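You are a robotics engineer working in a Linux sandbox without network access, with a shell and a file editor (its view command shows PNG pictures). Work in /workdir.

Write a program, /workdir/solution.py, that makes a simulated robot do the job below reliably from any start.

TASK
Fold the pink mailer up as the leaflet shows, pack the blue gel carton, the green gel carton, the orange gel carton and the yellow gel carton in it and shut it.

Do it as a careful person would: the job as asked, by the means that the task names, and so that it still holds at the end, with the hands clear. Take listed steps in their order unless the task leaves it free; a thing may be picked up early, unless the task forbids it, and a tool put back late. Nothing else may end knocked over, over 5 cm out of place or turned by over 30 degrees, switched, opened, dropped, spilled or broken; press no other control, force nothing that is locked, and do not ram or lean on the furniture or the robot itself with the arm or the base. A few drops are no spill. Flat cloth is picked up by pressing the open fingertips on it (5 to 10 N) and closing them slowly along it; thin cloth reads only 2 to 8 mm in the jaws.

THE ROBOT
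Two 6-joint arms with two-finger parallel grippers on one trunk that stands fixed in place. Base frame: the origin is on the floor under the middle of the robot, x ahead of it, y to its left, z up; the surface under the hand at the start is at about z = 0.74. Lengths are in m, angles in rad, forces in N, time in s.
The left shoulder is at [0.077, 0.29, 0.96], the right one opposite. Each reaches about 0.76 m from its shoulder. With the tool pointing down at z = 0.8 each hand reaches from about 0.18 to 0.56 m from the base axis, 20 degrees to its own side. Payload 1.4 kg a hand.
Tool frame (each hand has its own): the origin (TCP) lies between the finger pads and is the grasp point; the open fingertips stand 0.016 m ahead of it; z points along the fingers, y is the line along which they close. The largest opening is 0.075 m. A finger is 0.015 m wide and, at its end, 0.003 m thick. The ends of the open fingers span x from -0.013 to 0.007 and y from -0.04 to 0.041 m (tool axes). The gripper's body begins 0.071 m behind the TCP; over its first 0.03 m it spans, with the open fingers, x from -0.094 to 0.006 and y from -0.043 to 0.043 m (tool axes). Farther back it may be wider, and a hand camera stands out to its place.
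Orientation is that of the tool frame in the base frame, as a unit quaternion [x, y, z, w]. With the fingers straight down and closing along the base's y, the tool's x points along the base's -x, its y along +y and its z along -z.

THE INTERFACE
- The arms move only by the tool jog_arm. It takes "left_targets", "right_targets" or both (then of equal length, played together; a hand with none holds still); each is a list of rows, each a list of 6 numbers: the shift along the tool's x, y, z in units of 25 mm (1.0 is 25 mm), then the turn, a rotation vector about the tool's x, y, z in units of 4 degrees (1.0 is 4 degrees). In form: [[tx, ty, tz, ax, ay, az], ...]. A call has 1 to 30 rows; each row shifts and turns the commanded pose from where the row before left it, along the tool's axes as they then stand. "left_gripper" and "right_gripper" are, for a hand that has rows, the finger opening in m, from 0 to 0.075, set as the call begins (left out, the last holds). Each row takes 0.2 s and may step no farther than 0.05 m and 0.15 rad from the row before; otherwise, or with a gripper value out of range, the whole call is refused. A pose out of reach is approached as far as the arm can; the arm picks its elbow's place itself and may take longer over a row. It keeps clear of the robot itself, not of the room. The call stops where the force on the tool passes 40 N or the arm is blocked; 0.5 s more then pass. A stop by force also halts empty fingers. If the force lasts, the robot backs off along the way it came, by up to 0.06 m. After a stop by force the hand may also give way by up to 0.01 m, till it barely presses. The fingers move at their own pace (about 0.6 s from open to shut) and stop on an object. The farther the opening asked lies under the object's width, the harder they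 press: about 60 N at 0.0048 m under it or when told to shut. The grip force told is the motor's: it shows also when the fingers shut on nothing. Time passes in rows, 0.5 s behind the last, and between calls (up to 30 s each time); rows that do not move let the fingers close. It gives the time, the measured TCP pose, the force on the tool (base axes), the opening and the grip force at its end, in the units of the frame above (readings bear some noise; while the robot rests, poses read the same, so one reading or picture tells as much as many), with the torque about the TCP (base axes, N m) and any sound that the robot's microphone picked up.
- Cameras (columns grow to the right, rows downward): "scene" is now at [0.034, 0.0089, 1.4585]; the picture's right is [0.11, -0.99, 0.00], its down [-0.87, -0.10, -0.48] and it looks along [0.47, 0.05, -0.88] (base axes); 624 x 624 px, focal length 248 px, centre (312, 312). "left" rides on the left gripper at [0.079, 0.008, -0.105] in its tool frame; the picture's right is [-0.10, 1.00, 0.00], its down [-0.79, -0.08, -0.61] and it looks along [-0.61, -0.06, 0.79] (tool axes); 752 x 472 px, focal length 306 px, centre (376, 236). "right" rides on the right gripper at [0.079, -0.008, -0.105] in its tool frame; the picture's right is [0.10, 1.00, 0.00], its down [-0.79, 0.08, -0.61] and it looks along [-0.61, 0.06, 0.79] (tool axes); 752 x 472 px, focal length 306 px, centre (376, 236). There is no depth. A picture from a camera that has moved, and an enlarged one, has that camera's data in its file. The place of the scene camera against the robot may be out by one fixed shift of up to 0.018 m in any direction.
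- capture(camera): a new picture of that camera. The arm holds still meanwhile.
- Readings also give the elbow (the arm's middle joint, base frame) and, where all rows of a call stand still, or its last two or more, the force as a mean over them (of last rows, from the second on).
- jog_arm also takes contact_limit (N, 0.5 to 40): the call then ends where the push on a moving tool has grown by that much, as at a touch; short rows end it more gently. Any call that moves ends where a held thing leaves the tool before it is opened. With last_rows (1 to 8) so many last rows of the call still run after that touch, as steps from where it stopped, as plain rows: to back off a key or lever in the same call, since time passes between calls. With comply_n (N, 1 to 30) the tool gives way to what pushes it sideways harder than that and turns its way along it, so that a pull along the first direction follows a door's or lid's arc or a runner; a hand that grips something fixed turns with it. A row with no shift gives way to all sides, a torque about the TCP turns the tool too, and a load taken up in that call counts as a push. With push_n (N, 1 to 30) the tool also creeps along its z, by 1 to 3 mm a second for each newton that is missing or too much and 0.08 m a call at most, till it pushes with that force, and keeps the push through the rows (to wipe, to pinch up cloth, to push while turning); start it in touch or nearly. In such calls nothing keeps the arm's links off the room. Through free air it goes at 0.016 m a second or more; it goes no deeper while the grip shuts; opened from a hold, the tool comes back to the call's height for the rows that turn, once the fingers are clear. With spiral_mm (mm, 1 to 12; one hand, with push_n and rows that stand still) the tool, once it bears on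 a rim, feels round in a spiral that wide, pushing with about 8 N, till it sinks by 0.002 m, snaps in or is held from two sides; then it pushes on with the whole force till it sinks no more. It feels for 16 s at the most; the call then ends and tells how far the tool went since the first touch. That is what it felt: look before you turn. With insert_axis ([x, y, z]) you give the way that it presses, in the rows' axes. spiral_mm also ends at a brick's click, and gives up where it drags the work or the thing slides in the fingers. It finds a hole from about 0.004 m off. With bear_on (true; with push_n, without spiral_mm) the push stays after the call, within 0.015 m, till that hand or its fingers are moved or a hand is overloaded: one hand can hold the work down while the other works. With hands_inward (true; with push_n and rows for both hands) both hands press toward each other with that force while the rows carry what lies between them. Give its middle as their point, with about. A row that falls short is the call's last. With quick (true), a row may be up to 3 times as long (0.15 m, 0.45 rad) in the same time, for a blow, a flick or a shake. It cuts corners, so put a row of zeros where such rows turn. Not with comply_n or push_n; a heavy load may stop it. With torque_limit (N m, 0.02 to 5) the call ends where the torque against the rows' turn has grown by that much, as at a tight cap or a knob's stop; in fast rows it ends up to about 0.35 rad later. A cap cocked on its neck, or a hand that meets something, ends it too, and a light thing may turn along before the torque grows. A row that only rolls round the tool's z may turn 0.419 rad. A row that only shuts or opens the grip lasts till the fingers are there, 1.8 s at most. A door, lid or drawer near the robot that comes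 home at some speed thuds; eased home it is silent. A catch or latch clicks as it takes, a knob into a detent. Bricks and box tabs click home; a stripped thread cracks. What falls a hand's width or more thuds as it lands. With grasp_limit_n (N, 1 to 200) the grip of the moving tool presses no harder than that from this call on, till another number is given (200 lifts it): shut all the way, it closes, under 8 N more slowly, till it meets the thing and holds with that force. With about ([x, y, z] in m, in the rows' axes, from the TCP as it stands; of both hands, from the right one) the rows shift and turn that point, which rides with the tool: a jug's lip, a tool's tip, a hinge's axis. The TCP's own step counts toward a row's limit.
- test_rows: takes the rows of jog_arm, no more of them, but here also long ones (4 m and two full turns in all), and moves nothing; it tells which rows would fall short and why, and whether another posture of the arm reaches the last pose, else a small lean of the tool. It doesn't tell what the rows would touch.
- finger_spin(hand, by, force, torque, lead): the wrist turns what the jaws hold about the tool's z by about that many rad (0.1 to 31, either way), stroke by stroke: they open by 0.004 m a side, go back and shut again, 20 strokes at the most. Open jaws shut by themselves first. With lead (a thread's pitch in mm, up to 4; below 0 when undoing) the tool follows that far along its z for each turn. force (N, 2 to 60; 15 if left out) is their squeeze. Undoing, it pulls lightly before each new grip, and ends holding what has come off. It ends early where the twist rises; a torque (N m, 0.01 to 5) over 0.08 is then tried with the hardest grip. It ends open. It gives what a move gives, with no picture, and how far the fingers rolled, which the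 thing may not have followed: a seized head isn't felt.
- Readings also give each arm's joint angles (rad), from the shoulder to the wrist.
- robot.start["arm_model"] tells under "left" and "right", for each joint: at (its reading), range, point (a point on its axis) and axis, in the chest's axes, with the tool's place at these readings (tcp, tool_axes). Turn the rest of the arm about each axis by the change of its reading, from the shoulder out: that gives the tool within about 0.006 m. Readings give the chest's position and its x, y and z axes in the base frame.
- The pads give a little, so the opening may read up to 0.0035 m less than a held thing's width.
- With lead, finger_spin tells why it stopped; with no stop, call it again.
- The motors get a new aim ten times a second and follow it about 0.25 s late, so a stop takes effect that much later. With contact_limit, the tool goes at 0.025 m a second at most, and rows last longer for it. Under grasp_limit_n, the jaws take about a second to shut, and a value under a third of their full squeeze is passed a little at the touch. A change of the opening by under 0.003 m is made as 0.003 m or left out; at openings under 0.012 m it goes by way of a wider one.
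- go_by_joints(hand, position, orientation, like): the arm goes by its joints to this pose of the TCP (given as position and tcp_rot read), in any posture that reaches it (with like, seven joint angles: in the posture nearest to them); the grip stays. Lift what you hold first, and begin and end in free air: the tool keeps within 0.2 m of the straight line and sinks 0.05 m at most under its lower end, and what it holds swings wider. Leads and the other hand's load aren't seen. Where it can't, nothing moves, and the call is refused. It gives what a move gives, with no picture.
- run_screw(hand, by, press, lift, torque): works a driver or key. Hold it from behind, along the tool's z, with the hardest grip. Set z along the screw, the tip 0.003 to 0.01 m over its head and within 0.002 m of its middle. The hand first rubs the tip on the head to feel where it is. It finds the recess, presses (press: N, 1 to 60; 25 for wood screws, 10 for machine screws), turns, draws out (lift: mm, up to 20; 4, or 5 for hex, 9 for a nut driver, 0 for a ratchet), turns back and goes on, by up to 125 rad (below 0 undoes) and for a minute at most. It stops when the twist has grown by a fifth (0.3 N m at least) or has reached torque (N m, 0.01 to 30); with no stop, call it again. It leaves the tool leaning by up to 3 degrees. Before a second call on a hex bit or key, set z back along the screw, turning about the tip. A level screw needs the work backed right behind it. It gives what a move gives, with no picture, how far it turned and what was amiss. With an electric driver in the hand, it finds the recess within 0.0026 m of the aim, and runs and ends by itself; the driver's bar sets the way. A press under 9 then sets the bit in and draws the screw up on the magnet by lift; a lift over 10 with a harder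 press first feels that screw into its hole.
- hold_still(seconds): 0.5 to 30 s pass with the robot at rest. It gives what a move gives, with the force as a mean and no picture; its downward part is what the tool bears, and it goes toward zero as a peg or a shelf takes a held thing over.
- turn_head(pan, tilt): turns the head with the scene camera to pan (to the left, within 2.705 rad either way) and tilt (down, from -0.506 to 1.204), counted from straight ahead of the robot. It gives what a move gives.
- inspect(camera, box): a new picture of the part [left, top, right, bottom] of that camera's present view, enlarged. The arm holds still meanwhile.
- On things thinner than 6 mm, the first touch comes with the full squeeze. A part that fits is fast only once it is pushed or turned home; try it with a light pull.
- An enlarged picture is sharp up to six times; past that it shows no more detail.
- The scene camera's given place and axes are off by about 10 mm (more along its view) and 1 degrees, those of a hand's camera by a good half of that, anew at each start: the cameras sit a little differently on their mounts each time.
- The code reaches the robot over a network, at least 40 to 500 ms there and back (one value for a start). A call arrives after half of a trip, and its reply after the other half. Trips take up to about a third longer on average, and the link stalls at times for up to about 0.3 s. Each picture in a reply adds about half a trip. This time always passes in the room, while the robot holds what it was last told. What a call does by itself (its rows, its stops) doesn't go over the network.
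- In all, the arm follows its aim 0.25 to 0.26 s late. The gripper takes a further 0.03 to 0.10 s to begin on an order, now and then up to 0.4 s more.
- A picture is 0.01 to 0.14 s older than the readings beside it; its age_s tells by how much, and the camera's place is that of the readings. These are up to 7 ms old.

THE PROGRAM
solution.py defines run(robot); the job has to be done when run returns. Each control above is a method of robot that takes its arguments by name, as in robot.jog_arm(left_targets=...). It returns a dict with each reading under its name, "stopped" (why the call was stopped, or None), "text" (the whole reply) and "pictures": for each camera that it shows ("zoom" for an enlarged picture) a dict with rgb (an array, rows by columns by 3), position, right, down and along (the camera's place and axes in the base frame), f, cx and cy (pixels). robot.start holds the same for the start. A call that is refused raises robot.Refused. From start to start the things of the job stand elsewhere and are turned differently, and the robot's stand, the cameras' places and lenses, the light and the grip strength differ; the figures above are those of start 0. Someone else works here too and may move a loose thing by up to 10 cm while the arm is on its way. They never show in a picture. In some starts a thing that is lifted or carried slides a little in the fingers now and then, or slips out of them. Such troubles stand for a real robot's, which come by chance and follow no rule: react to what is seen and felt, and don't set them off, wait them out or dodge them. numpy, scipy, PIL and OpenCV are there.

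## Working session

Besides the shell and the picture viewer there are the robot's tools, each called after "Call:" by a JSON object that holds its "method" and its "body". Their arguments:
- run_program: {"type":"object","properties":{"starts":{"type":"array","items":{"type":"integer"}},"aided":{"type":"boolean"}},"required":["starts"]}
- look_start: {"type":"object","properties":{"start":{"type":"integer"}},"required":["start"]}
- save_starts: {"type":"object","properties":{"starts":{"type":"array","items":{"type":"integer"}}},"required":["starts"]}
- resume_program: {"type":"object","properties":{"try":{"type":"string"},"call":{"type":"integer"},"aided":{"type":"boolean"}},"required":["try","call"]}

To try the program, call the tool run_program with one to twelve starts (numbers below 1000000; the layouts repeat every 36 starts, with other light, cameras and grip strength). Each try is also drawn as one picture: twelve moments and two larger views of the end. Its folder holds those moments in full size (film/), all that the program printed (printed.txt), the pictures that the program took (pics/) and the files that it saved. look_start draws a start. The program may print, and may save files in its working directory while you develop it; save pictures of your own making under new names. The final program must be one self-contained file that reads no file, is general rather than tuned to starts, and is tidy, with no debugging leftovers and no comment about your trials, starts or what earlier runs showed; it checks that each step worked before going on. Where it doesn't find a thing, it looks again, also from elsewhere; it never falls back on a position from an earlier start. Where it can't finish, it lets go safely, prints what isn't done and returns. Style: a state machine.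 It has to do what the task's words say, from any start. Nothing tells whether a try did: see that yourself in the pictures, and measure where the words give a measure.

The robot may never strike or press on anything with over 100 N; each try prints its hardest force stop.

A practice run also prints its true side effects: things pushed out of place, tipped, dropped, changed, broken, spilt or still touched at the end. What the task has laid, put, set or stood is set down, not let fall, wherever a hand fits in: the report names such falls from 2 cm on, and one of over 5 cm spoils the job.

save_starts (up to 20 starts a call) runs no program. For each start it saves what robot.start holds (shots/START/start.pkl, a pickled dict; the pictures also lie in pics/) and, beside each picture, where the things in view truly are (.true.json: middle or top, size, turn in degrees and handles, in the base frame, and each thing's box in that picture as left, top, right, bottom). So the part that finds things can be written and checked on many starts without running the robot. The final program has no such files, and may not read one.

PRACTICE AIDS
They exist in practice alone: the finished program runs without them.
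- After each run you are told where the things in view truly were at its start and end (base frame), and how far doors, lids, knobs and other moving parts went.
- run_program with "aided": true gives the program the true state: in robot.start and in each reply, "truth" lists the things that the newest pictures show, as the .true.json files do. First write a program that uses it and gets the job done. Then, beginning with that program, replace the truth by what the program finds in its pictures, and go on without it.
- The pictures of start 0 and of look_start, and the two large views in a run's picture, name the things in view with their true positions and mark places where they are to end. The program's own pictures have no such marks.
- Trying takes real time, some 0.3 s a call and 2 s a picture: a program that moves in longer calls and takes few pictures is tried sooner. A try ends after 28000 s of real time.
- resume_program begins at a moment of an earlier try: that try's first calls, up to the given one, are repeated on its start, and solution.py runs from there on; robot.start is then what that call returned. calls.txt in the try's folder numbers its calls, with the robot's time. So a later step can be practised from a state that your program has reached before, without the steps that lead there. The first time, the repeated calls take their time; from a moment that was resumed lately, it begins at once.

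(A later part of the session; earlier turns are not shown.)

Call:
{"method": "run_program", "body": {"starts": [2], "aided": true}}

```text
start 2: the program ran to its end; ended at 6 s after 7 calls; force stops 0; side effects: none; picture: runs/003_start2/film.png
truly, at the start (base frame, m): pink mailer middle [0.293, -0.092, 0.741], turned -86.0 degrees; blue gel carton middle [0.495, -0.426, 0.766], turned -168.0 degrees; pink mailer inside top [0.297, -0.091, 0.743], turned -86.0 degrees; green gel carton middle [0.506, -0.495, 0.766], turned -173.0 degrees; orange gel carton middle [0.518, -0.564, 0.766], turned -170.0 degrees; yellow gel carton middle [0.529, -0.633, 0.766], turned -174.0 degrees; pink mailer left outer wall middle [0.283, 0.048, 0.741], turned to 0.0 degrees (shut 90.0, open 0.0); pink mailer left wall top middle [0.28, 0.083, 0.741], turned to 0.0 degrees (shut 90.0, open 0.0); pink mailer left front ear middle [0.187, 0.036, 0.741], turned to -0.0 degrees (shut 90.0, open 0.0); pink mailer left back ear middle [0.38, 0.05, 0.741], turned to 0.0 degrees (shut 90.0, open 0.0); pink mailer left inner wall middle [0.277, 0.117, 0.741], turned to 0.0 degrees (shut 90.0, open 0.0); pink mailer front wall middle [0.196, -0.099, 0.741], turned to 0.0 degrees (shut 90.0, open 0.0); pink mailer back wall middle [0.391, -0.084, 0.741], turned to -0.0 degrees (shut 90.0, open 0.0); pink mailer left lid wing middle [0.48, 0.043, 0.741], turned to 0.0 degrees (shut 90.0, open 0.0); pink mailer lid middle [0.487, -0.077, 0.741], turned to 0.0 degrees (shut 90.0, open 0.0); pink mailer right outer wall middle [0.304, -0.231, 0.741], turned to 0.0 degrees (shut 90.0, open 0.0)
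truly, at the end (base frame, m): pink mailer middle [0.293, -0.092, 0.741], turned -86.0 degrees; blue gel carton middle [0.495, -0.426, 0.766], turned -168.0 degrees; pink mailer inside top [0.297, -0.091, 0.743], turned -86.0 degrees; green gel carton middle [0.506, -0.495, 0.766], turned -173.0 degrees; orange gel carton middle [0.518, -0.564, 0.766], turned -170.0 degrees; yellow gel carton middle [0.529, -0.633, 0.766], turned -174.0 degrees; pink mailer right inner wall middle [0.309, -0.3, 0.741], turned to 0.0 degrees (shut 90.0, open 0.0); pink mailer right front ear middle [0.207, -0.233, 0.741], turned to -0.0 degrees (shut 90.0, open 0.0); pink mailer right wall top middle [0.306, -0.266, 0.741], turned to 0.0 degrees (shut 90.0, open 0.0); pink mailer right outer wall middle [0.304, -0.231, 0.741], turned to 0.0 degrees (shut 90.0, open 0.0); carton board middle [0.512, -0.529, 0.744], turned -171.0 degrees
truly, parts that move: pink mailer left outer wall turns from 90 (shut) to 0 (open) degrees: 0 at the start, 0 to 0 on the way, 0 at the end; pink mailer left wall top turns from 90 (shut) to 0 (open) degrees: 0 at the start, 0 to 0 on the way, 0 at the end; pink mailer left front ear turns from 90 (shut) to 0 (open) degrees: -0 at the start, -0 to -0 on the way, -0 at the end; pink mailer left back ear turns from 90 (shut) to 0 (open) degrees: 0 at the start, 0 to 0 on the way, 0 at the end; pink mailer left inner wall turns from 90 (shut) to 0 (open) degrees: 0 at the start, 0 to 0 on the way, 0 at the end; pink mailer front wall turns from 90 (shut) to 0 (open) degrees: 0 at the start, 0 to 0 on the way, 0 at the end; pink mailer back wall turns from 90 (shut) to 0 (open) degrees: -0 at the start, -0 to -0 on the way, -0 at the end; pink mailer left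 lid wing turns from 90 (shut) to 0 (open) degrees: 0 at the start, 0 to 0 on the way, 0 at the end
right_wrist_force', 'right_ft_torque', 'right_finger_gap', 'right_finger_force', 'right_joint angles', 'right_elbow', "left joints allow a turn about the tool's z of", "right joints allow a turn about the tool's z of", 'chest position', 'chest axes', 'head pan, tilt', 'truth', 'pictures'])
dict_keys([])
taken
dict_keys(['stopped', 'text', 'taken', 'truth', 'pictures'])
2.97 times; it has an f, cx and cy of its own
{'position': array([ 0.0269, -0.0372,  1.4598]), 'right': array([-0.4551, -0.8904,  0.    ]), 'down': array([-0.7774,  0.3973, -0.4876]), 'along': array([ 0.4342, -0.2219, -0.8731]), 'f': 888.6, 'cx': 600.2, 'cy': 719.1, 'age_s': 0.029, 'rgb': (624, 624, 3)}
{'name': 'pink mailer', 'centre': [0.293, -0.092, 0.741], 'size': [0.216, 0.133, 0.003], 'yaw': -86.0, 'tilt': 0, 'foot_top_z': [0.74, 0.743]}
{'name': 'blue gel carton', 'centre': [0.495, -0.426, 0.766], 'size': [0.085, 0.036, 0.036], 'yaw': -168.0, 'tilt': 0, 'foot_top_z': [0.748, 0.784]}
{'name': 'pink mailer inside', 'top': [0.297, -0.091, 0.743], 'size': [0.172, 0.106], 'yaw': -86.0}
{'name': 'green gel carton', 'centre': [0.506, -0.495, 0.766], 'size': [0.085, 0.036, 0.036], 'yaw': -173.0, 'tilt': 0, 'foot_top_z': [0.748, 0.784]}
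{'name': 'orange gel carton', 'centre': [0.518, -0.564, 0.766], 'size': [0.085, 0.036, 0.036], 'yaw': -170.0, 'tilt': 0, 'foot_top_z': [0.748, 0.784]}
{'name': 'yellow gel carton', 'centre': [0.529, -0.633, 0.766], 'size': [0.085, 0.036, 0.036], 'yaw': -174.0, 'tilt': 0, 'foot_top_z': [0.748, 0.784]}
{'name': 'pink mailer right inner wall', 'centre': [0.309, -0.3, 0.741], 'handles': [[0.311, -0.323, 0.741]], 'moves': 'turns', 'axis': [-1.0, -0.07, 0.0], 'pivot': [0.306, -0.269, 0.741], 'now': 0.0, 'shut_open': [90.0, 0.0]}
{'name': 'pink mailer right front ear', 'centre': [0.207, -0.233, 0.741], 'handles': [[0.213, -0.258, 0.741]], 'moves': 'turns', 'axis': [-1.0, -0.07, 0.0], 'pivot': [0.203, -0.204, 0.741], 'now': -0.0, 'shut_open': [90.0, 0.0]}
{'name': 'pink mailer right wall top', 'centre': [0.306, -0.266, 0.741], 'moves': 'turns', 'axis': [-1.0, -0.07, 0.0], 'pivot': [0.306, -0.262, 0.741], 'now': 0.0, 'shut_open': [90.0, 0.0]}
{'name': 'pink mailer right outer wall', 'centre': [0.304, -0.231, 0.741], 'moves': 'turns', 'axis': [-1.0, -0.07, 0.0], 'pivot': [0.301, -0.2, 0.741], 'now': 0.0, 'shut_open': [90.0, 0.0]}
{'name': 'carton board', 'centre': [0.512, -0.529, 0.744], 'size': [0.12, 0.28, 0.008], 'yaw': -171.0, 'tilt': 0, 'foot_top_z': [0.74, 0.748]}
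```

```bash
cd /workdir; ls -R runs/003_start2; cat runs/003_start2/printed.txt | head -40; cat runs/003_start2/calls.txt
```

```text
runs/003_start2:
calls.txt
film
film.png
pics
printed.txt
solution.py

runs/003_start2/film:
00_0s.png
01_0s.png
02_0s.png
03_5s.png
04_5s.png
05_5s.png
06_5s.png
07_5s.png
08_5s.png
09_6s.png
10_6s.png
11_6s.png

runs/003_start2/pics:
000_left.json
000_left.png
000_right.json
000_right.png
000_scene.json
000_scene.png
002_scene.json
002_scene.png
003_zoom.json
003_zoom.png
004_zoom.json
004_zoom.png
005_zoom.json
005_zoom.png
006_zoom.json
006_zoom.png
007_zoom.json
007_zoom.png
t: 4.6
left_position: [0.2024, 0.5474, 1.0021]
left_tcp_rot: [-0.502, 0.865, 0.003, 0.0]
left_wrist_force: [-2.6, -6.7, -3.9]
left_ft_torque: [0.09, -0.02, 0.09]
left_finger_gap: 0.0749
left_finger_force: 0.1
left_joint angles: [-1.047, 0.222, 0.0, 1.491, 1.428, 1.576, 0.003]
left_elbow: [0.099, 0.3679, 1.218]
right_position: [0.1588, -0.5414, 1.0008]
right_tcp_rot: [0.001, 1.0, -0.002, -0.002]
right_wrist_force: [0.5, -2.6, 1.9]
right_ft_torque: [0.04, 0.04, 0.03]
right_finger_gap: 0.0749
right_finger_force: 0.1
right_joint angles: [-1.035, 0.033, 0.0, 1.71, 1.398, 1.576, -1.033]
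right_elbow: [0.0749, -0.325, 1.224]
left joints allow a turn about the tool's z of: [2.094, -2.094]
right joints allow a turn about the tool's z of: [3.316, -0.873]
chest position: [0.0001, -0.0001, 0.96]
chest axes: [[1.0, 0.0, 0.0], [0.0, 1.0, 0.0], [0.0, 0.0, 1.0]]
head pan, tilt: [-0.473, 1.061]
dict_keys(['stopped', 'text', 't', 'left_position', 'left_tcp_rot', 'left_wrist_force', 'left_ft_torque', 'left_finger_gap', 'left_finger_force', 'left_joint angles', 'left_elbow', 'right_position', 'right_tcp_rot', 'right_wrist_force', 'right_ft_torque', 'right_finger_gap', 'right_finger_force', 'right_joint angles', 'right_elbow', "left joints allow a turn about the tool's z of", "right joints allow a turn about the tool's z of", 'chest position', 'chest axes', 'head pan, tilt', 'truth', 'pictures'])
dict_keys([])
taken
dict_keys(['stopped', 'text', 'taken', 'truth', 'pictures'])
2.97 times; it has an f, cx and cy of its own
{'position': array([ 0.0269, -0.0372,  1.4598]), 'right': array([-0.4551, -0.8904,  0.    ]), 'down': array([-0.7774,  0.3973, -0.4876]), 'along': array([ 0.4342, -0.2219, -0.8731]), 'f': 888.6, 'cx': 600.2, 'cy': 719.1, 'age_s': 0.029, 'rgb': (624, 624, 3)}
{'name': 'pink mailer', 'centre': [0.293, -0.092, 0.741], 'size': [0.216, 0.133, 0.003], 'yaw': -86.0, 'tilt': 0, 'foot_top_z': [0.74, 0.743]}
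{'name': 'blue gel carton', 'centre': [0.495, -0.426, 0.766], 'size': [0.085, 0.036, 0.036], 'yaw': -168.0, 'tilt': 0, 'foot_top_z': [0.748, 0.784]}
{'name': 'pink mailer inside', 'top': [0.297, -0.091, 0.743], 'size': [0.172, 0.106], 'yaw': -86.0}
{'name': 'green gel carton', 'centre': [0.506, -0.495, 0.766], 'size': [0.085, 0.036, 0.036], 'yaw': -173.0, 'tilt': 0, 'foot_top_z': [0.748, 0.784]}
{'name': 'orange gel carton', 'centre': [0.518, -0.564, 0.766], 'size': [0.085, 0.036, 0.036], 'yaw': -170.0, 'tilt': 0, 'foot_top_z': [0.748, 0.784]}
{'name': 'yellow gel carton', 'centre': [0.529, -0.633, 0.766], 'size': [0.085, 0.036, 0.036], 'yaw': -174.0, 'tilt': 0, 'foot_top_z': [0.748, 0.784]}
{'name': 'pink mailer right inner wall', 'centre': [0.309, -0.3, 0.741], 'handles': [[0.311, -0.323, 0.741]], 'moves': 'turns', 'axis': [-1.0, -0.07, 0.0], 'pivot': [0.306, -0.269, 0.741], 'now': 0.0, 'shut_open': [90.0, 0.0]}
{'name': 'pink mailer right front ear', 'centre': [0.207, -0.233, 0.741], 'handles': [[0.213, -0.258, 0.741]], 'moves': 'turns', 'axis': [-1.0, -0.07, 0.0], 'pivot': [0.203, -0.204, 0.741], 'now': -0.0, 'shut_open': [90.0, 0.0]}
{'name': 'pink mailer right wall top', 'centre': [0.306, -0.266, 0.741], 'moves': 'turns', 'axis': [-1.0, -0.07, 0.0], 'pivot': [0.306, -0.262, 0.741], 'now': 0.0, 'shut_open': [90.0, 0.0]}
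{'name': 'pink mailer right outer wall', 'centre': [0.304, -0.231, 0.741], 'moves': 'turns', 'axis': [-1.0, -0.07, 0.0], 'pivot': [0.301, -0.2, 0.741], 'now': 0.0, 'shut_open': [90.0, 0.0]}
{'name': 'carton board', 'centre': [0.512, -0.529, 0.744], 'size': [0.12, 0.28, 0.008], 'yaw': -171.0, 'tilt': 0, 'foot_top_z': [0.74, 0.748]}
1 4.6 s jog_arm
2 4.7 s capture
3 4.9 s inspect
4 5.1 s inspect
5 5.2 s inspect
6 5.4 s inspect
7 5.6 s inspect
```

View /workdir/runs/003_start2/film.png

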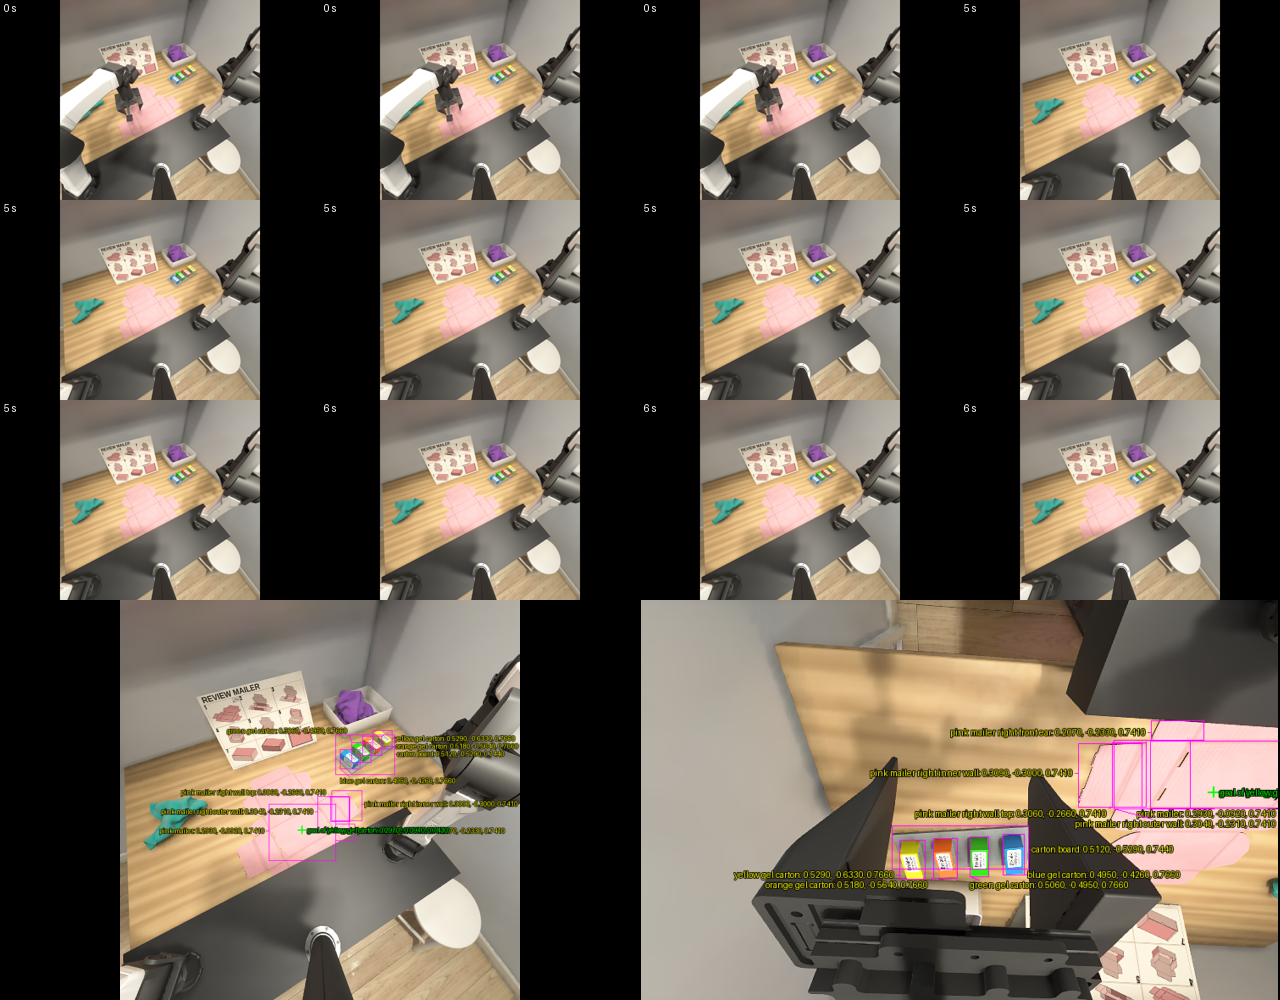

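View /workdir/runs/003_start2/pics/003_zoom.png

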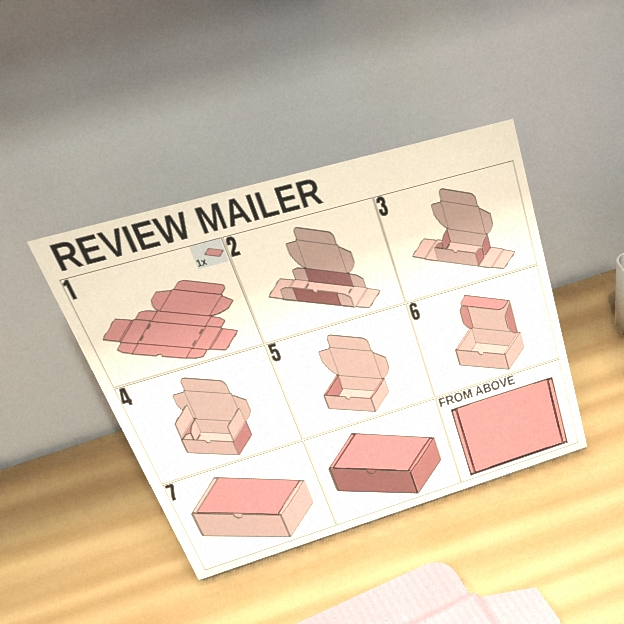

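View /workdir/runs/003_start2/pics/004_zoom.png

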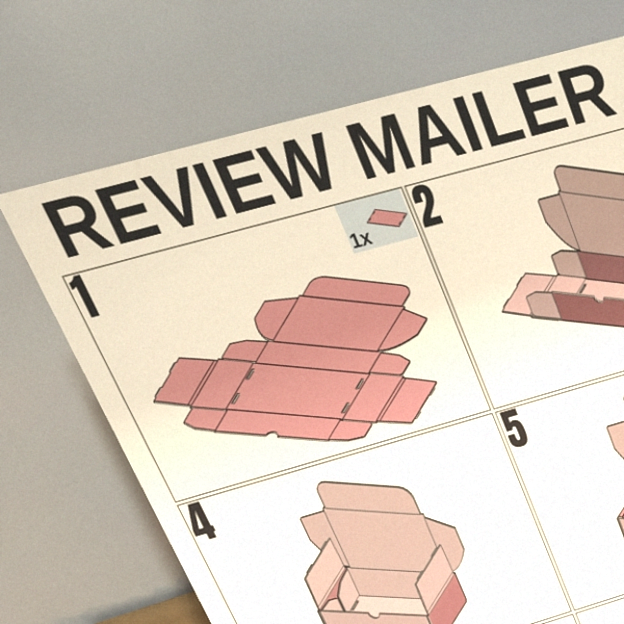

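View /workdir/runs/003_start2/pics/005_zoom.png

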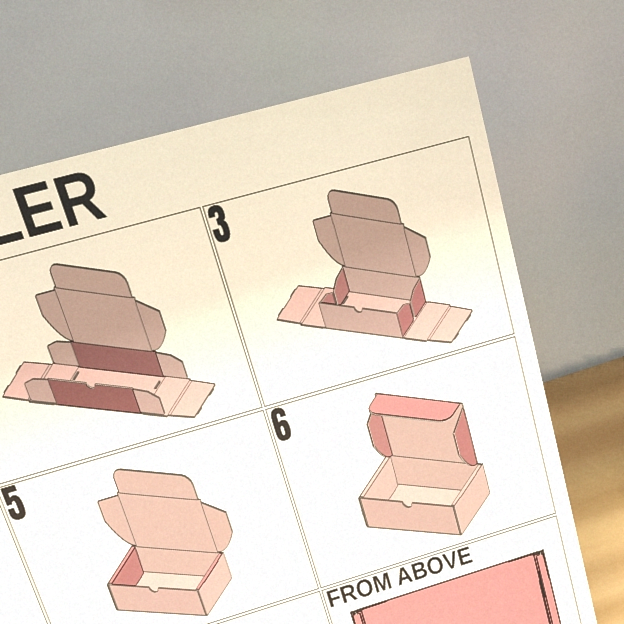

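View /workdir/runs/003_start2/pics/007_zoom.png

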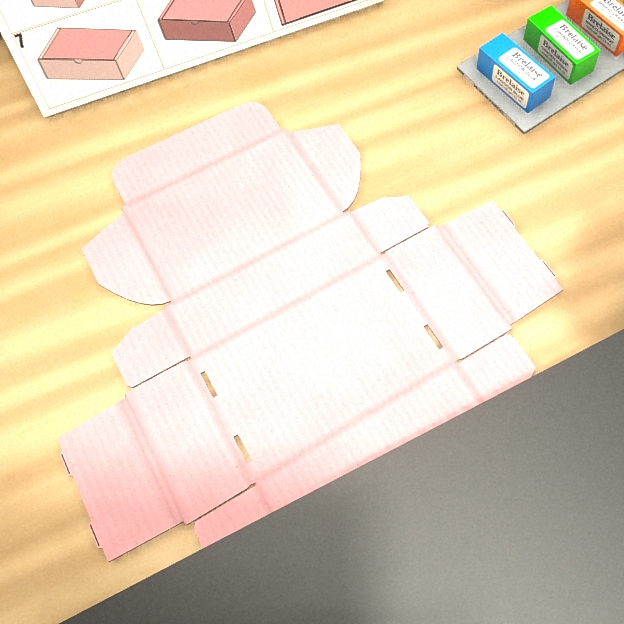

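```bash
cd /workdir; cat > geo.py <<'E'
import json,pickle,numpy as np,collections
acc=collections.defaultdict(list)
other=collections.defaultdict(list)
for i in range(36):
    T={}
    for c in ['scene','left','right']:
        for t in json.load(open(f'shots/{i}/pics/000_{c}.true.json'))['things']: T[t['name']]=t
    m=T['pink mailer']; c=np.array(m['centre'])
    # yaw from far-apart pieces
    bw=T.get('pink mailer back wall'); fw=T.get('pink mailer front wall'); lid=T.get('pink mailer lid')
    a=np.array((lid or bw or m)['centre']); b=np.array((fw or m)['centre'])
    v=a-b; v[2]=0; v/=np.linalg.norm(v); u=np.array([v[1],-v[0],0]); M=np.array([u,v,[0,0,1]])
    for n,t in T.items():
        if 'moves' in t:
            acc[n].append(np.r_[M@(np.array(t['centre'])-c),M@(np.array(t['pivot'])-c),M@np.array(t['axis']), (M@(np.array(t['handles'][0])-c) if 'handles' in t else [0,0,0]),t['shut_open']])
        else: other[n].append(t)
np.set_printoptions(suppress=True,precision=1,linewidth=200)
for n in sorted(acc):
    a=np.array(acc[n]); m=a.mean(0)
    print(f'{n:32s}',len(a),'c',m[:3]*1000,'piv',m[3:6]*1000,'ax',m[6:9],'h',m[9:12]*1000,m[12:],'sd',a[:,:6].std(0).max()*1000)
for n in other: print(n,len(other[n]),other[n][0])
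E
python3 geo.py; cat shots/2/pics/000_scene.true.json | python3 -c "
import json,sys
print([t['name'] for t in json.load(sys.stdin)['things']])"
```

```text
pink mailer back wall            36 c [ 0. 98.  0.] piv [ 0.  66.4  0. ] ax [1. 0. 0.] h [0. 0. 0.] [90.  0.] sd 0.4089212506467356
pink mailer front wall           34 c [  0.  -97.9   0. ] piv [  0.  -66.6   0. ] ax [-1. -0.  0.] h [0. 0. 0.] [90.  0.] sd 0.42608783349109786
pink mailer left back ear        29 c [-134.8   96.7    0. ] piv [-104.8   98.8    0. ] ax [0. 1. 0.] h [-159.3   92.8    0. ] [90.  0.] sd 0.5133554029576056
pink mailer left front ear       21 c [-134.9  -96.8    0. ] piv [-105.   -98.9    0. ] ax [-0.  1.  0.] h [-159.5  -92.8    0. ] [90.  0.] sd 0.48853645507651705
pink mailer left inner wall      12 c [-209.4   -0.1    0. ] piv [-178.2   -0.1    0. ] ax [-0.  1.  0.] h [-232.4   -0.2    0. ] [90.  0.] sd 0.5795242309576427
pink mailer left lid wing        5 c [-120.1  196.2    0. ] piv [-96.7 193.    0. ] ax [0. 1. 0.] h [-143.   210.6    0. ] [90.  0.] sd 0.6010658357006287
pink mailer left outer wall      34 c [-140.    -0.1    0. ] piv [-108.3   -0.1    0. ] ax [0. 1. 0.] h [0. 0. 0.] [90.  0.] sd 0.4848263492512207
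pink mailer left wall top        20 c [-174.9   -0.     0. ] piv [-171.3   -0.     0. ] ax [0. 1. 0.] h [0. 0. 0.] [90.  0.] sd 0.5188525543906575
pink mailer lid                  16 c [  0.  194.5   0. ] piv [ -0.  129.6   0. ] ax [ 1. -0.  0.] h [0. 0. 0.] [90.  0.] sd 0.5107251994199574
pink mailer right back ear       24 c [134.9  96.7   0. ] piv [105.   98.6   0. ] ax [-0. -1.  0.] h [159.3  92.8   0. ] [90.  0.] sd 0.4866510536780201
pink mailer right front ear      32 c [134.8 -96.8   0. ] piv [104.9 -98.8   0. ] ax [ 0. -1.  0.] h [159.4 -92.7   0. ] [90.  0.] sd 0.5187863795466344
pink mailer right inner wall     23 c [209.2   0.    0. ] piv [178.1   0.1   0. ] ax [ 0. -1.  0.] h [232.6   0.1   0. ] [90.  0.] sd 0.6518148080111215
pink mailer right lid wing       6 c [120.3 196.2   0. ] piv [ 96.6 192.9   0. ] ax [ 0. -1.  0.] h [142.8 210.6   0. ] [90.  0.] sd 0.5436240398658553
pink mailer right outer wall     35 c [140.   -0.1   0. ] piv [108.4  -0.    0. ] ax [ 0. -1.  0.] h [0. 0. 0.] [90.  0.] sd 0.5257068973244483
pink mailer right wall top       30 c [174.9  -0.    0. ] piv [171.3   0.    0. ] ax [ 0. -1.  0.] h [0. 0. 0.] [90.  0.] sd 0.7043470008165932
pink mailer tuck flap            1 c [  0.4 286.6   0. ] piv [  0.4 258.5   0. ] ax [1. 0. 0.] h [  0.5 307.4   0. ] [90.  0.] sd 0.0
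pink mailer 36 {'name': 'pink mailer', 'centre': [0.347, 0.139, 0.741], 'size': [0.216, 0.133, 0.003], 'yaw': -13.0, 'tilt': 0, 'foot_top_z': [0.74, 0.743], 'box': [564, 0, 752, 234]}
blue gel carton 36 {'name': 'blue gel carton', 'centre': [0.666, -0.195, 0.766], 'size': [0.085, 0.036, 0.036], 'yaw': 9.0, 'tilt': 0, 'foot_top_z': [0.748, 0.784], 'box': [326, 294, 358, 349]}
pink mailer inside 36 {'name': 'pink mailer inside', 'top': [0.348, 0.143, 0.743], 'size': [0.172, 0.106], 'yaw': -13.0}
green gel carton 36 {'name': 'green gel carton', 'centre': [0.659, -0.125, 0.766], 'size': [0.085, 0.036, 0.036], 'yaw': 4.0, 'tilt': 0, 'foot_top_z': [0.748, 0.784], 'box': [376, 294, 406, 350]}
orange gel carton 36 {'name': 'orange gel carton', 'centre': [0.651, -0.056, 0.766], 'size': [0.085, 0.036, 0.036], 'yaw': 7.0, 'tilt': 0, 'foot_top_z': [0.748, 0.784], 'box': [420, 296, 455, 350]}
yellow gel carton 36 {'name': 'yellow gel carton', 'centre': [0.644, 0.014, 0.766], 'size': [0.085, 0.036, 0.036], 'yaw': 3.0, 'tilt': 0, 'foot_top_z': [0.748, 0.784], 'box': [462, 321, 467, 350]}
carton board 2 {'name': 'carton board', 'centre': [0.6, 0.012, 0.744], 'size': [0.12, 0.28, 0.008], 'yaw': -57.0, 'tilt': 0, 'foot_top_z': [0.74, 0.748], 'box': [354, 220, 466, 359]}
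['pink mailer', 'blue gel carton', 'pink mailer inside', 'green gel carton', 'orange gel carton', 'yellow gel carton', 'pink mailer left outer wall', 'pink mailer left wall top', 'pink mailer left front ear', 'pink mailer left back ear', 'pink mailer left inner wall', 'pink mailer front wall', 'pink mailer back wall', 'pink mailer left lid wing', 'pink mailer lid', 'pink mailer right outer wall']
```

```bash
cd /workdir; python3 -c "
from PIL import Image
ims=[Image.open(f'shots/{i}/pics/000_scene.png').crop((60,90,560,440)) for i in range(9,36)]
W=Image.new('RGB',(500*4,350*7))
for i,im in enumerate(ims): W.paste(im,(500*(i%4),350*(i//4)))
W.resize((1500,1837)).save(f'pics/m_scene1.png')
"
```

```text
(no output)
```

View /workdir/pics/m_scene1.png

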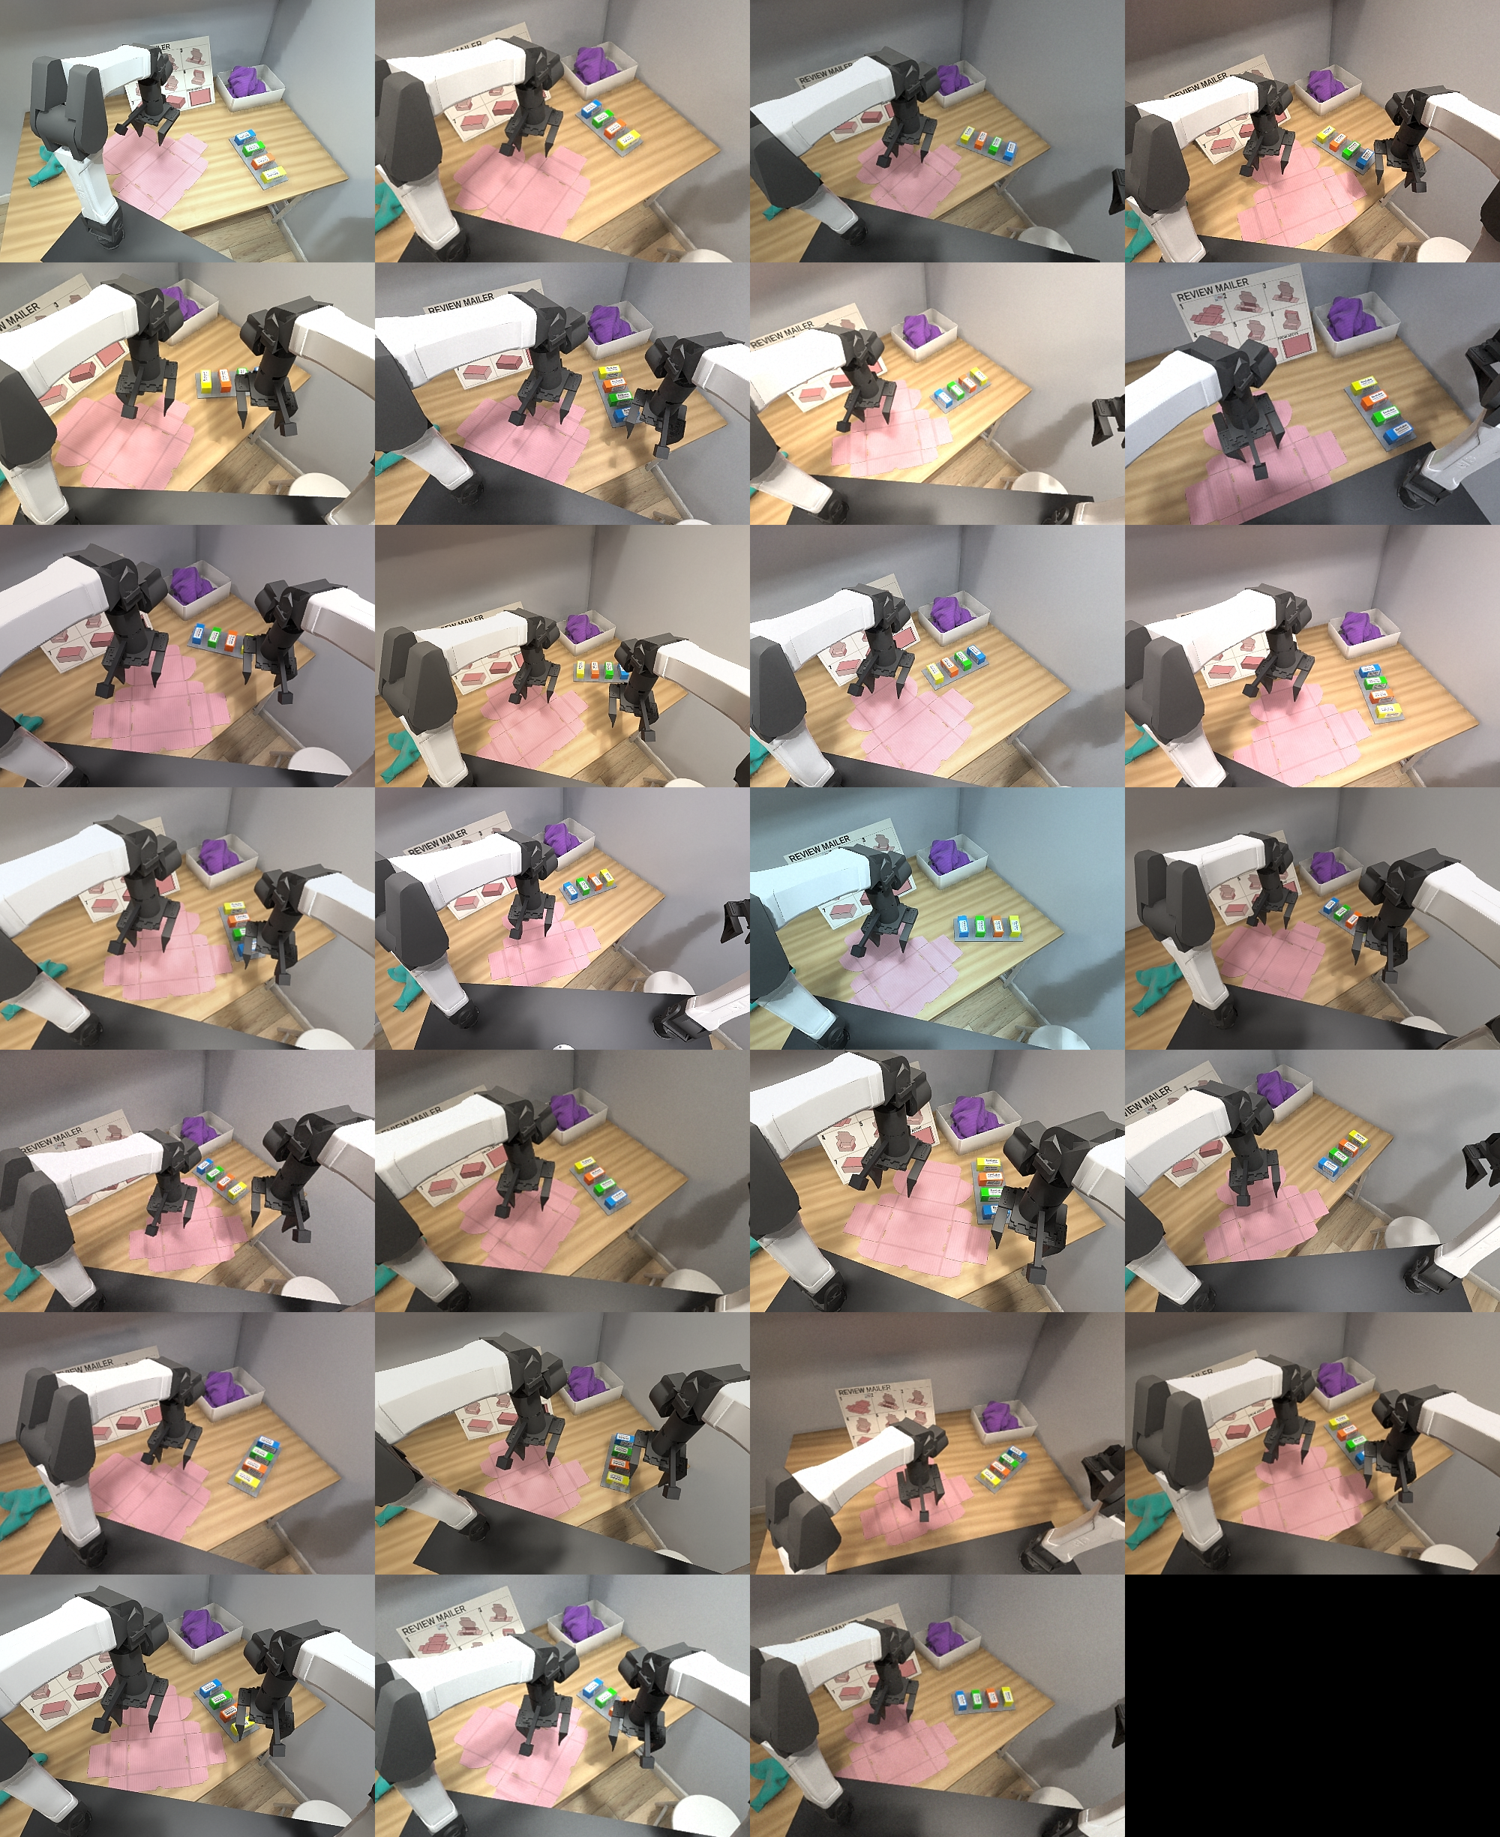

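```bash
cd /workdir; which gcc g++ cc; pip list 2>/dev/null | head -30; cat > topdown.py <<'E'
import pickle,numpy as np,cv2
def top(p,x0=-0.1,x1=1.0,y0=-0.75,y1=0.75,s=300,z=0.74):
    H=int((x1-x0)*s);W=int((y1-y0)*s)
    X,Y=np.meshgrid(x1-np.arange(H)/s,y1-np.arange(W)/s,indexing='ij')
    P=np.stack([X,Y,np.full_like(X,z)],-1)-p['position']
    d=P@p['along']
    return cv2.remap(p['rgb'],(p['cx']+p['f']*(P@p['right'])/d).astype('f4'),(p['cy']+p['f']*(P@p['down'])/d).astype('f4'),cv2.INTER_LINEAR)
if __name__=='__main__':
  ims=[]
  for i in range(36):
    d=pickle.load(open(f'shots/{i}/start.pkl','rb'))
    im=top(d['pictures']['scene']).copy()
    f=lambda x,y:(int((0.75-y)*300),int((1.0-x)*300))
    for y in(0.3,-0.3):
        cv2.circle(im,f(0.06,y),4,(255,0,0),-1); cv2.circle(im,f(0.06,y),150,(255,0,0),1)
    cv2.drawMarker(im,f(0.35,0),(0,0,255)); cv2.putText(im,str(i),(5,25),0,0.8,(255,255,0),2)
    ims.append(im)
  for k in range(2):
    a=ims[18*k:18*k+18]+[ims[0]*0]*2
    cv2.imwrite(f'pics/top{k}.png',np.vstack([np.hstack(a[4*r:4*r+4]) for r in range(5)])[:,:,::-1])
E
python3 topdown.py
```

```text
which: no gcc in (/usr/local/sbin:/usr/local/bin:/usr/sbin:/usr/bin:/sbin:/bin)
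which: no g++ in (/usr/local/sbin:/usr/local/bin:/usr/sbin:/usr/bin:/sbin:/bin)
which: no cc in (/usr/local/sbin:/usr/local/bin:/usr/sbin:/usr/bin:/sbin:/bin)
```

View /workdir/pics/top0.png

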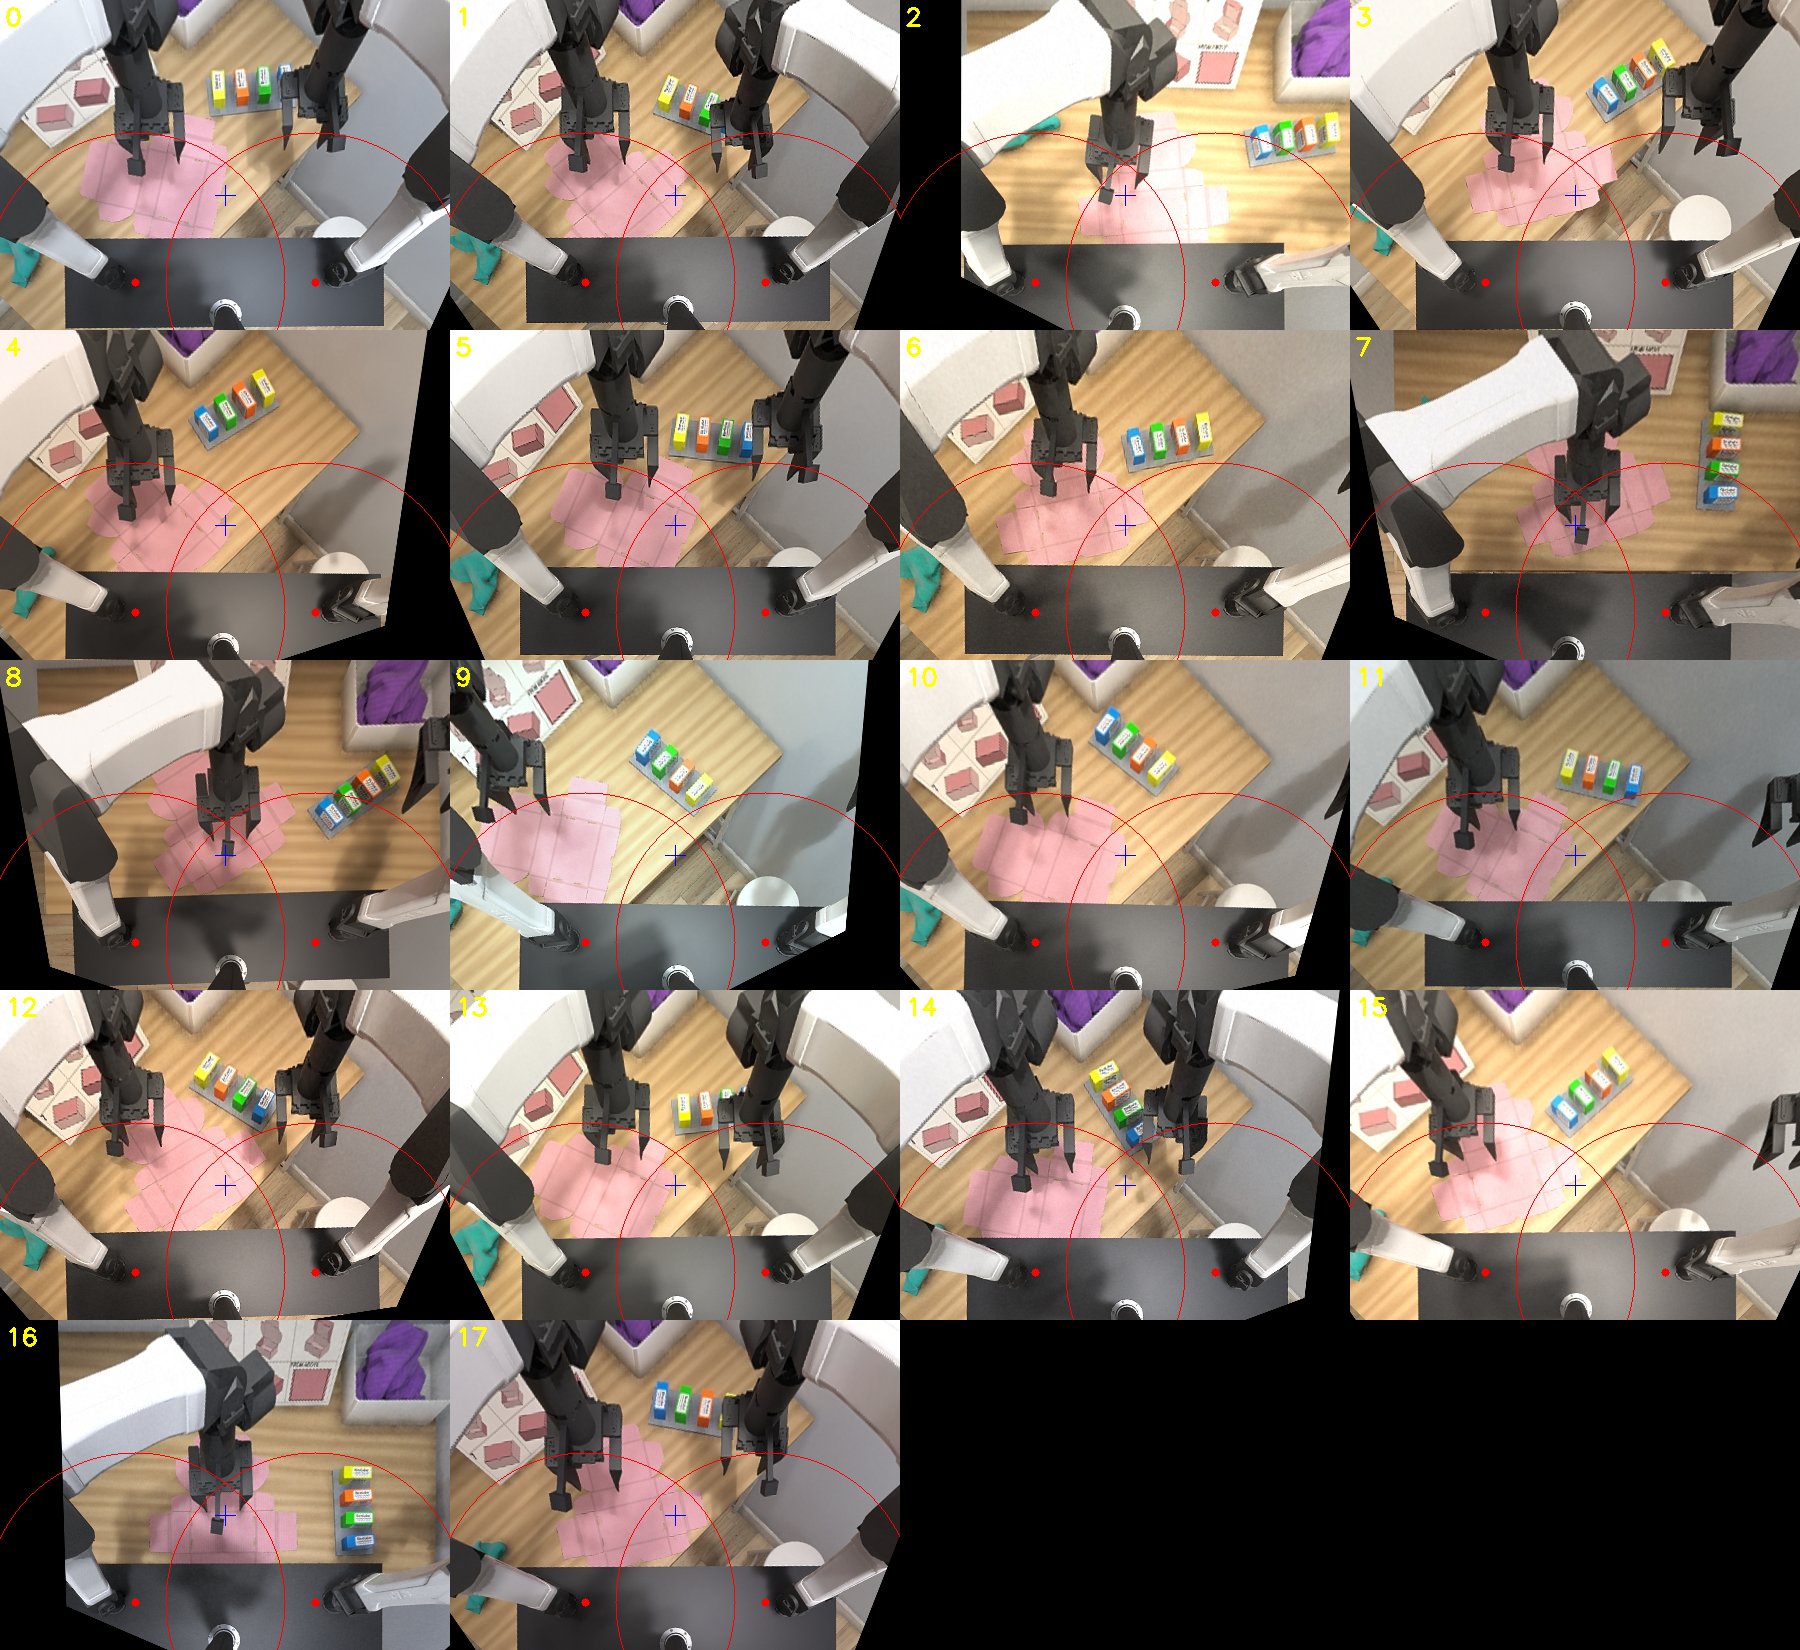

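```bash
mkdir -p /workdir/dev; cd /workdir; cat > dev/lib0.py <<'E'
import numpy as np
from scipy.spatial.transform import Rotation as Rot
np.set_printoptions(suppress=True,precision=4,linewidth=200)
DOWN=np.diag([-1.,1,-1])
def Rz(a): return Rot.from_euler('z',a,degrees=True).as_matrix()
def Ry(a): return Rot.from_euler('y',a,degrees=True).as_matrix()
def Rx(a): return Rot.from_euler('x',a,degrees=True).as_matrix()
def rv(R): return Rot.from_matrix(R).as_rotvec()
def ex(v): return Rot.from_rotvec(v).as_matrix()
class Dev:
    def __init__(s,robot,cmd=None):
        s.r=robot; s.last=robot.start
        s.cmd=cmd or {h:s.meas(h) for h in('left','right')}
    def meas(s,h): return np.array(s.last[h+'_position']),Rot.from_quat(s.last[h+'_tcp_rot']).as_matrix()
    def seg(s,a,b,v,w):
        n=max(1,int(np.ceil(max(np.linalg.norm(b[0]-a[0])/v,np.linalg.norm(rv(a[1].T@b[1]))/w))))
        r=rv(a[1].T@b[1])
        return [(a[0]+(b[0]-a[0])*(i+1)/n,a[1]@ex(r*(i+1)/n)) for i in range(n)]
    def go(s,v=0.03,w=0.12,grip={},opts={},**paths):
        P={}
        for h,pl in paths.items():
            if isinstance(pl,tuple): pl=[pl]
            a=s.cmd[h];P[h]=[]
            for b in pl:
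                b=(np.array(b[0],float),b[1]); P[h]+=s.seg(a,b,v,w); a=b
        n=max(len(p) for p in P.values())
        for h in P: P[h]+=[P[h][-1]]*(n-len(P[h]))
        for i in range(0,n,30):
            kw=dict(opts)
            for h in P:
                rows=[];a=s.cmd[h]
                for b in P[h][i:i+30]:
                    rows.append([float(x) for x in np.r_[a[1].T@(b[0]-a[0])/0.025,np.degrees(rv(a[1].T@b[1]))/4]]);a=b
                s.cmd[h]=a; kw[h+'_targets']=rows
                if h in grip: kw[h+'_gripper']=grip[h]
            s.last=s.r.jog_arm(**kw)
            if s.last['stopped']: print('STOPPED',s.last['stopped']); break
        return s.last
    def show(s,h,tag=''):
        p,R=s.meas(h);c=s.cmd[h]
        print(tag,h,'t',s.last['t'],'pos',p,'err mm',np.round((p-c[0])*1000,1),'rot',np.round(np.degrees(rv(R@c[1].T)),1),'F',s.last[h+'_wrist_force'],'gap',s.last[h+'_finger_gap'],s.last['stopped'])
E
cat > solution.py <<'E'
import sys,os; sys.path.insert(0,'/workdir/dev')
from lib0 import *
def run(robot):
    print(os.getcwd())
    d=Dev(robot)
    d.go(left=([0.2,0.55,1.0],Rz(60)@DOWN)); d.show('left')
    for i in range(3):
        d.go(left=d.cmd['left']); d.show('left','zero')
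    # gripper portraits: right hand, horizontal, under the scene camera
    robot.turn_head(pan=0.0,tilt=1.0)
    def zoom(p,half=60):
        c=robot.capture(camera='scene')['pictures']['scene'] if not hasattr(d,'c') else d.c
        d.c=c
        q=p-c['position']; u=c['cx']+c['f']*(q@c['right'])/(q@c['along']); v=c['cy']+c['f']*(q@c['down'])/(q@c['along'])
        robot.inspect(camera='scene',box=[int(u-half),int(v-half),int(u+half),int(v+half)])
    base=Rz(50)@Ry(-90)@DOWN
    d.go(right=[([0.33,-0.2,1.05],Rz(20)@Ry(-45)@DOWN),([0.36,0.05,1.12],base)]); d.show('right')
    zoom(d.meas('right')[0]-0.05*base[:,2],80)
    for a in(90,-90):
        d.go(right=([0.36,0.05,1.12],base@Rz(a))); d.show('right')
        zoom(d.meas('right')[0]-0.05*base[:,2],80)
    d.go(right=([0.36,0.05,1.12],base),grip={'right':0.0}); d.show('right')
    zoom(d.meas('right')[0]-0.05*base[:,2],80)
    robot.capture(camera='right')
    # touch the table
    R=Rz(-10)@DOWN
    d.go(right=([0.36,-0.3,0.9],R)); d.show('right')
    d.go(right=([0.36,-0.3,0.78],R)); d.show('right')
    for z in (0.77,0.765,0.76,0.755,0.75,0.745,0.74,0.735,0.73):
        d.go(right=([0.36,-0.3,z],R)); d.show('right',z)
    for i in range(2):
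        d.go(right=d.cmd['right']); d.show('right','zero')
    d.go(left=d.cmd['left']); d.show('right','other hand')
    d.last=robot.hold_still(seconds=1); d.show('right','hold')
    for z in (0.74,0.75,0.76,0.77,0.80):
        d.go(right=([0.36,-0.3,z],R)); d.show('right',z)
    r=d.go(right=([0.36,-0.3,0.72],R),v=0.005,opts=dict(contact_limit=5)); d.show('right','contact'); print(r['text'])
    d.cmd['right']=d.meas('right')
    d.go(right=d.cmd['right']); d.show('right','zero')
    d.go(right=(d.cmd['right'][0]+[0,0,0.05],R)); d.show('right','up')
    r=d.go(right=([0.9,-0.3,0.85],R)); d.show('right','far'); print(r['text'])
    d.cmd['right']=d.meas('right')
    d.go(right=(d.cmd['right'][0]+[-0.1,0,0.05],R)); d.show('right','back')
E
```

```text
(no output)
```

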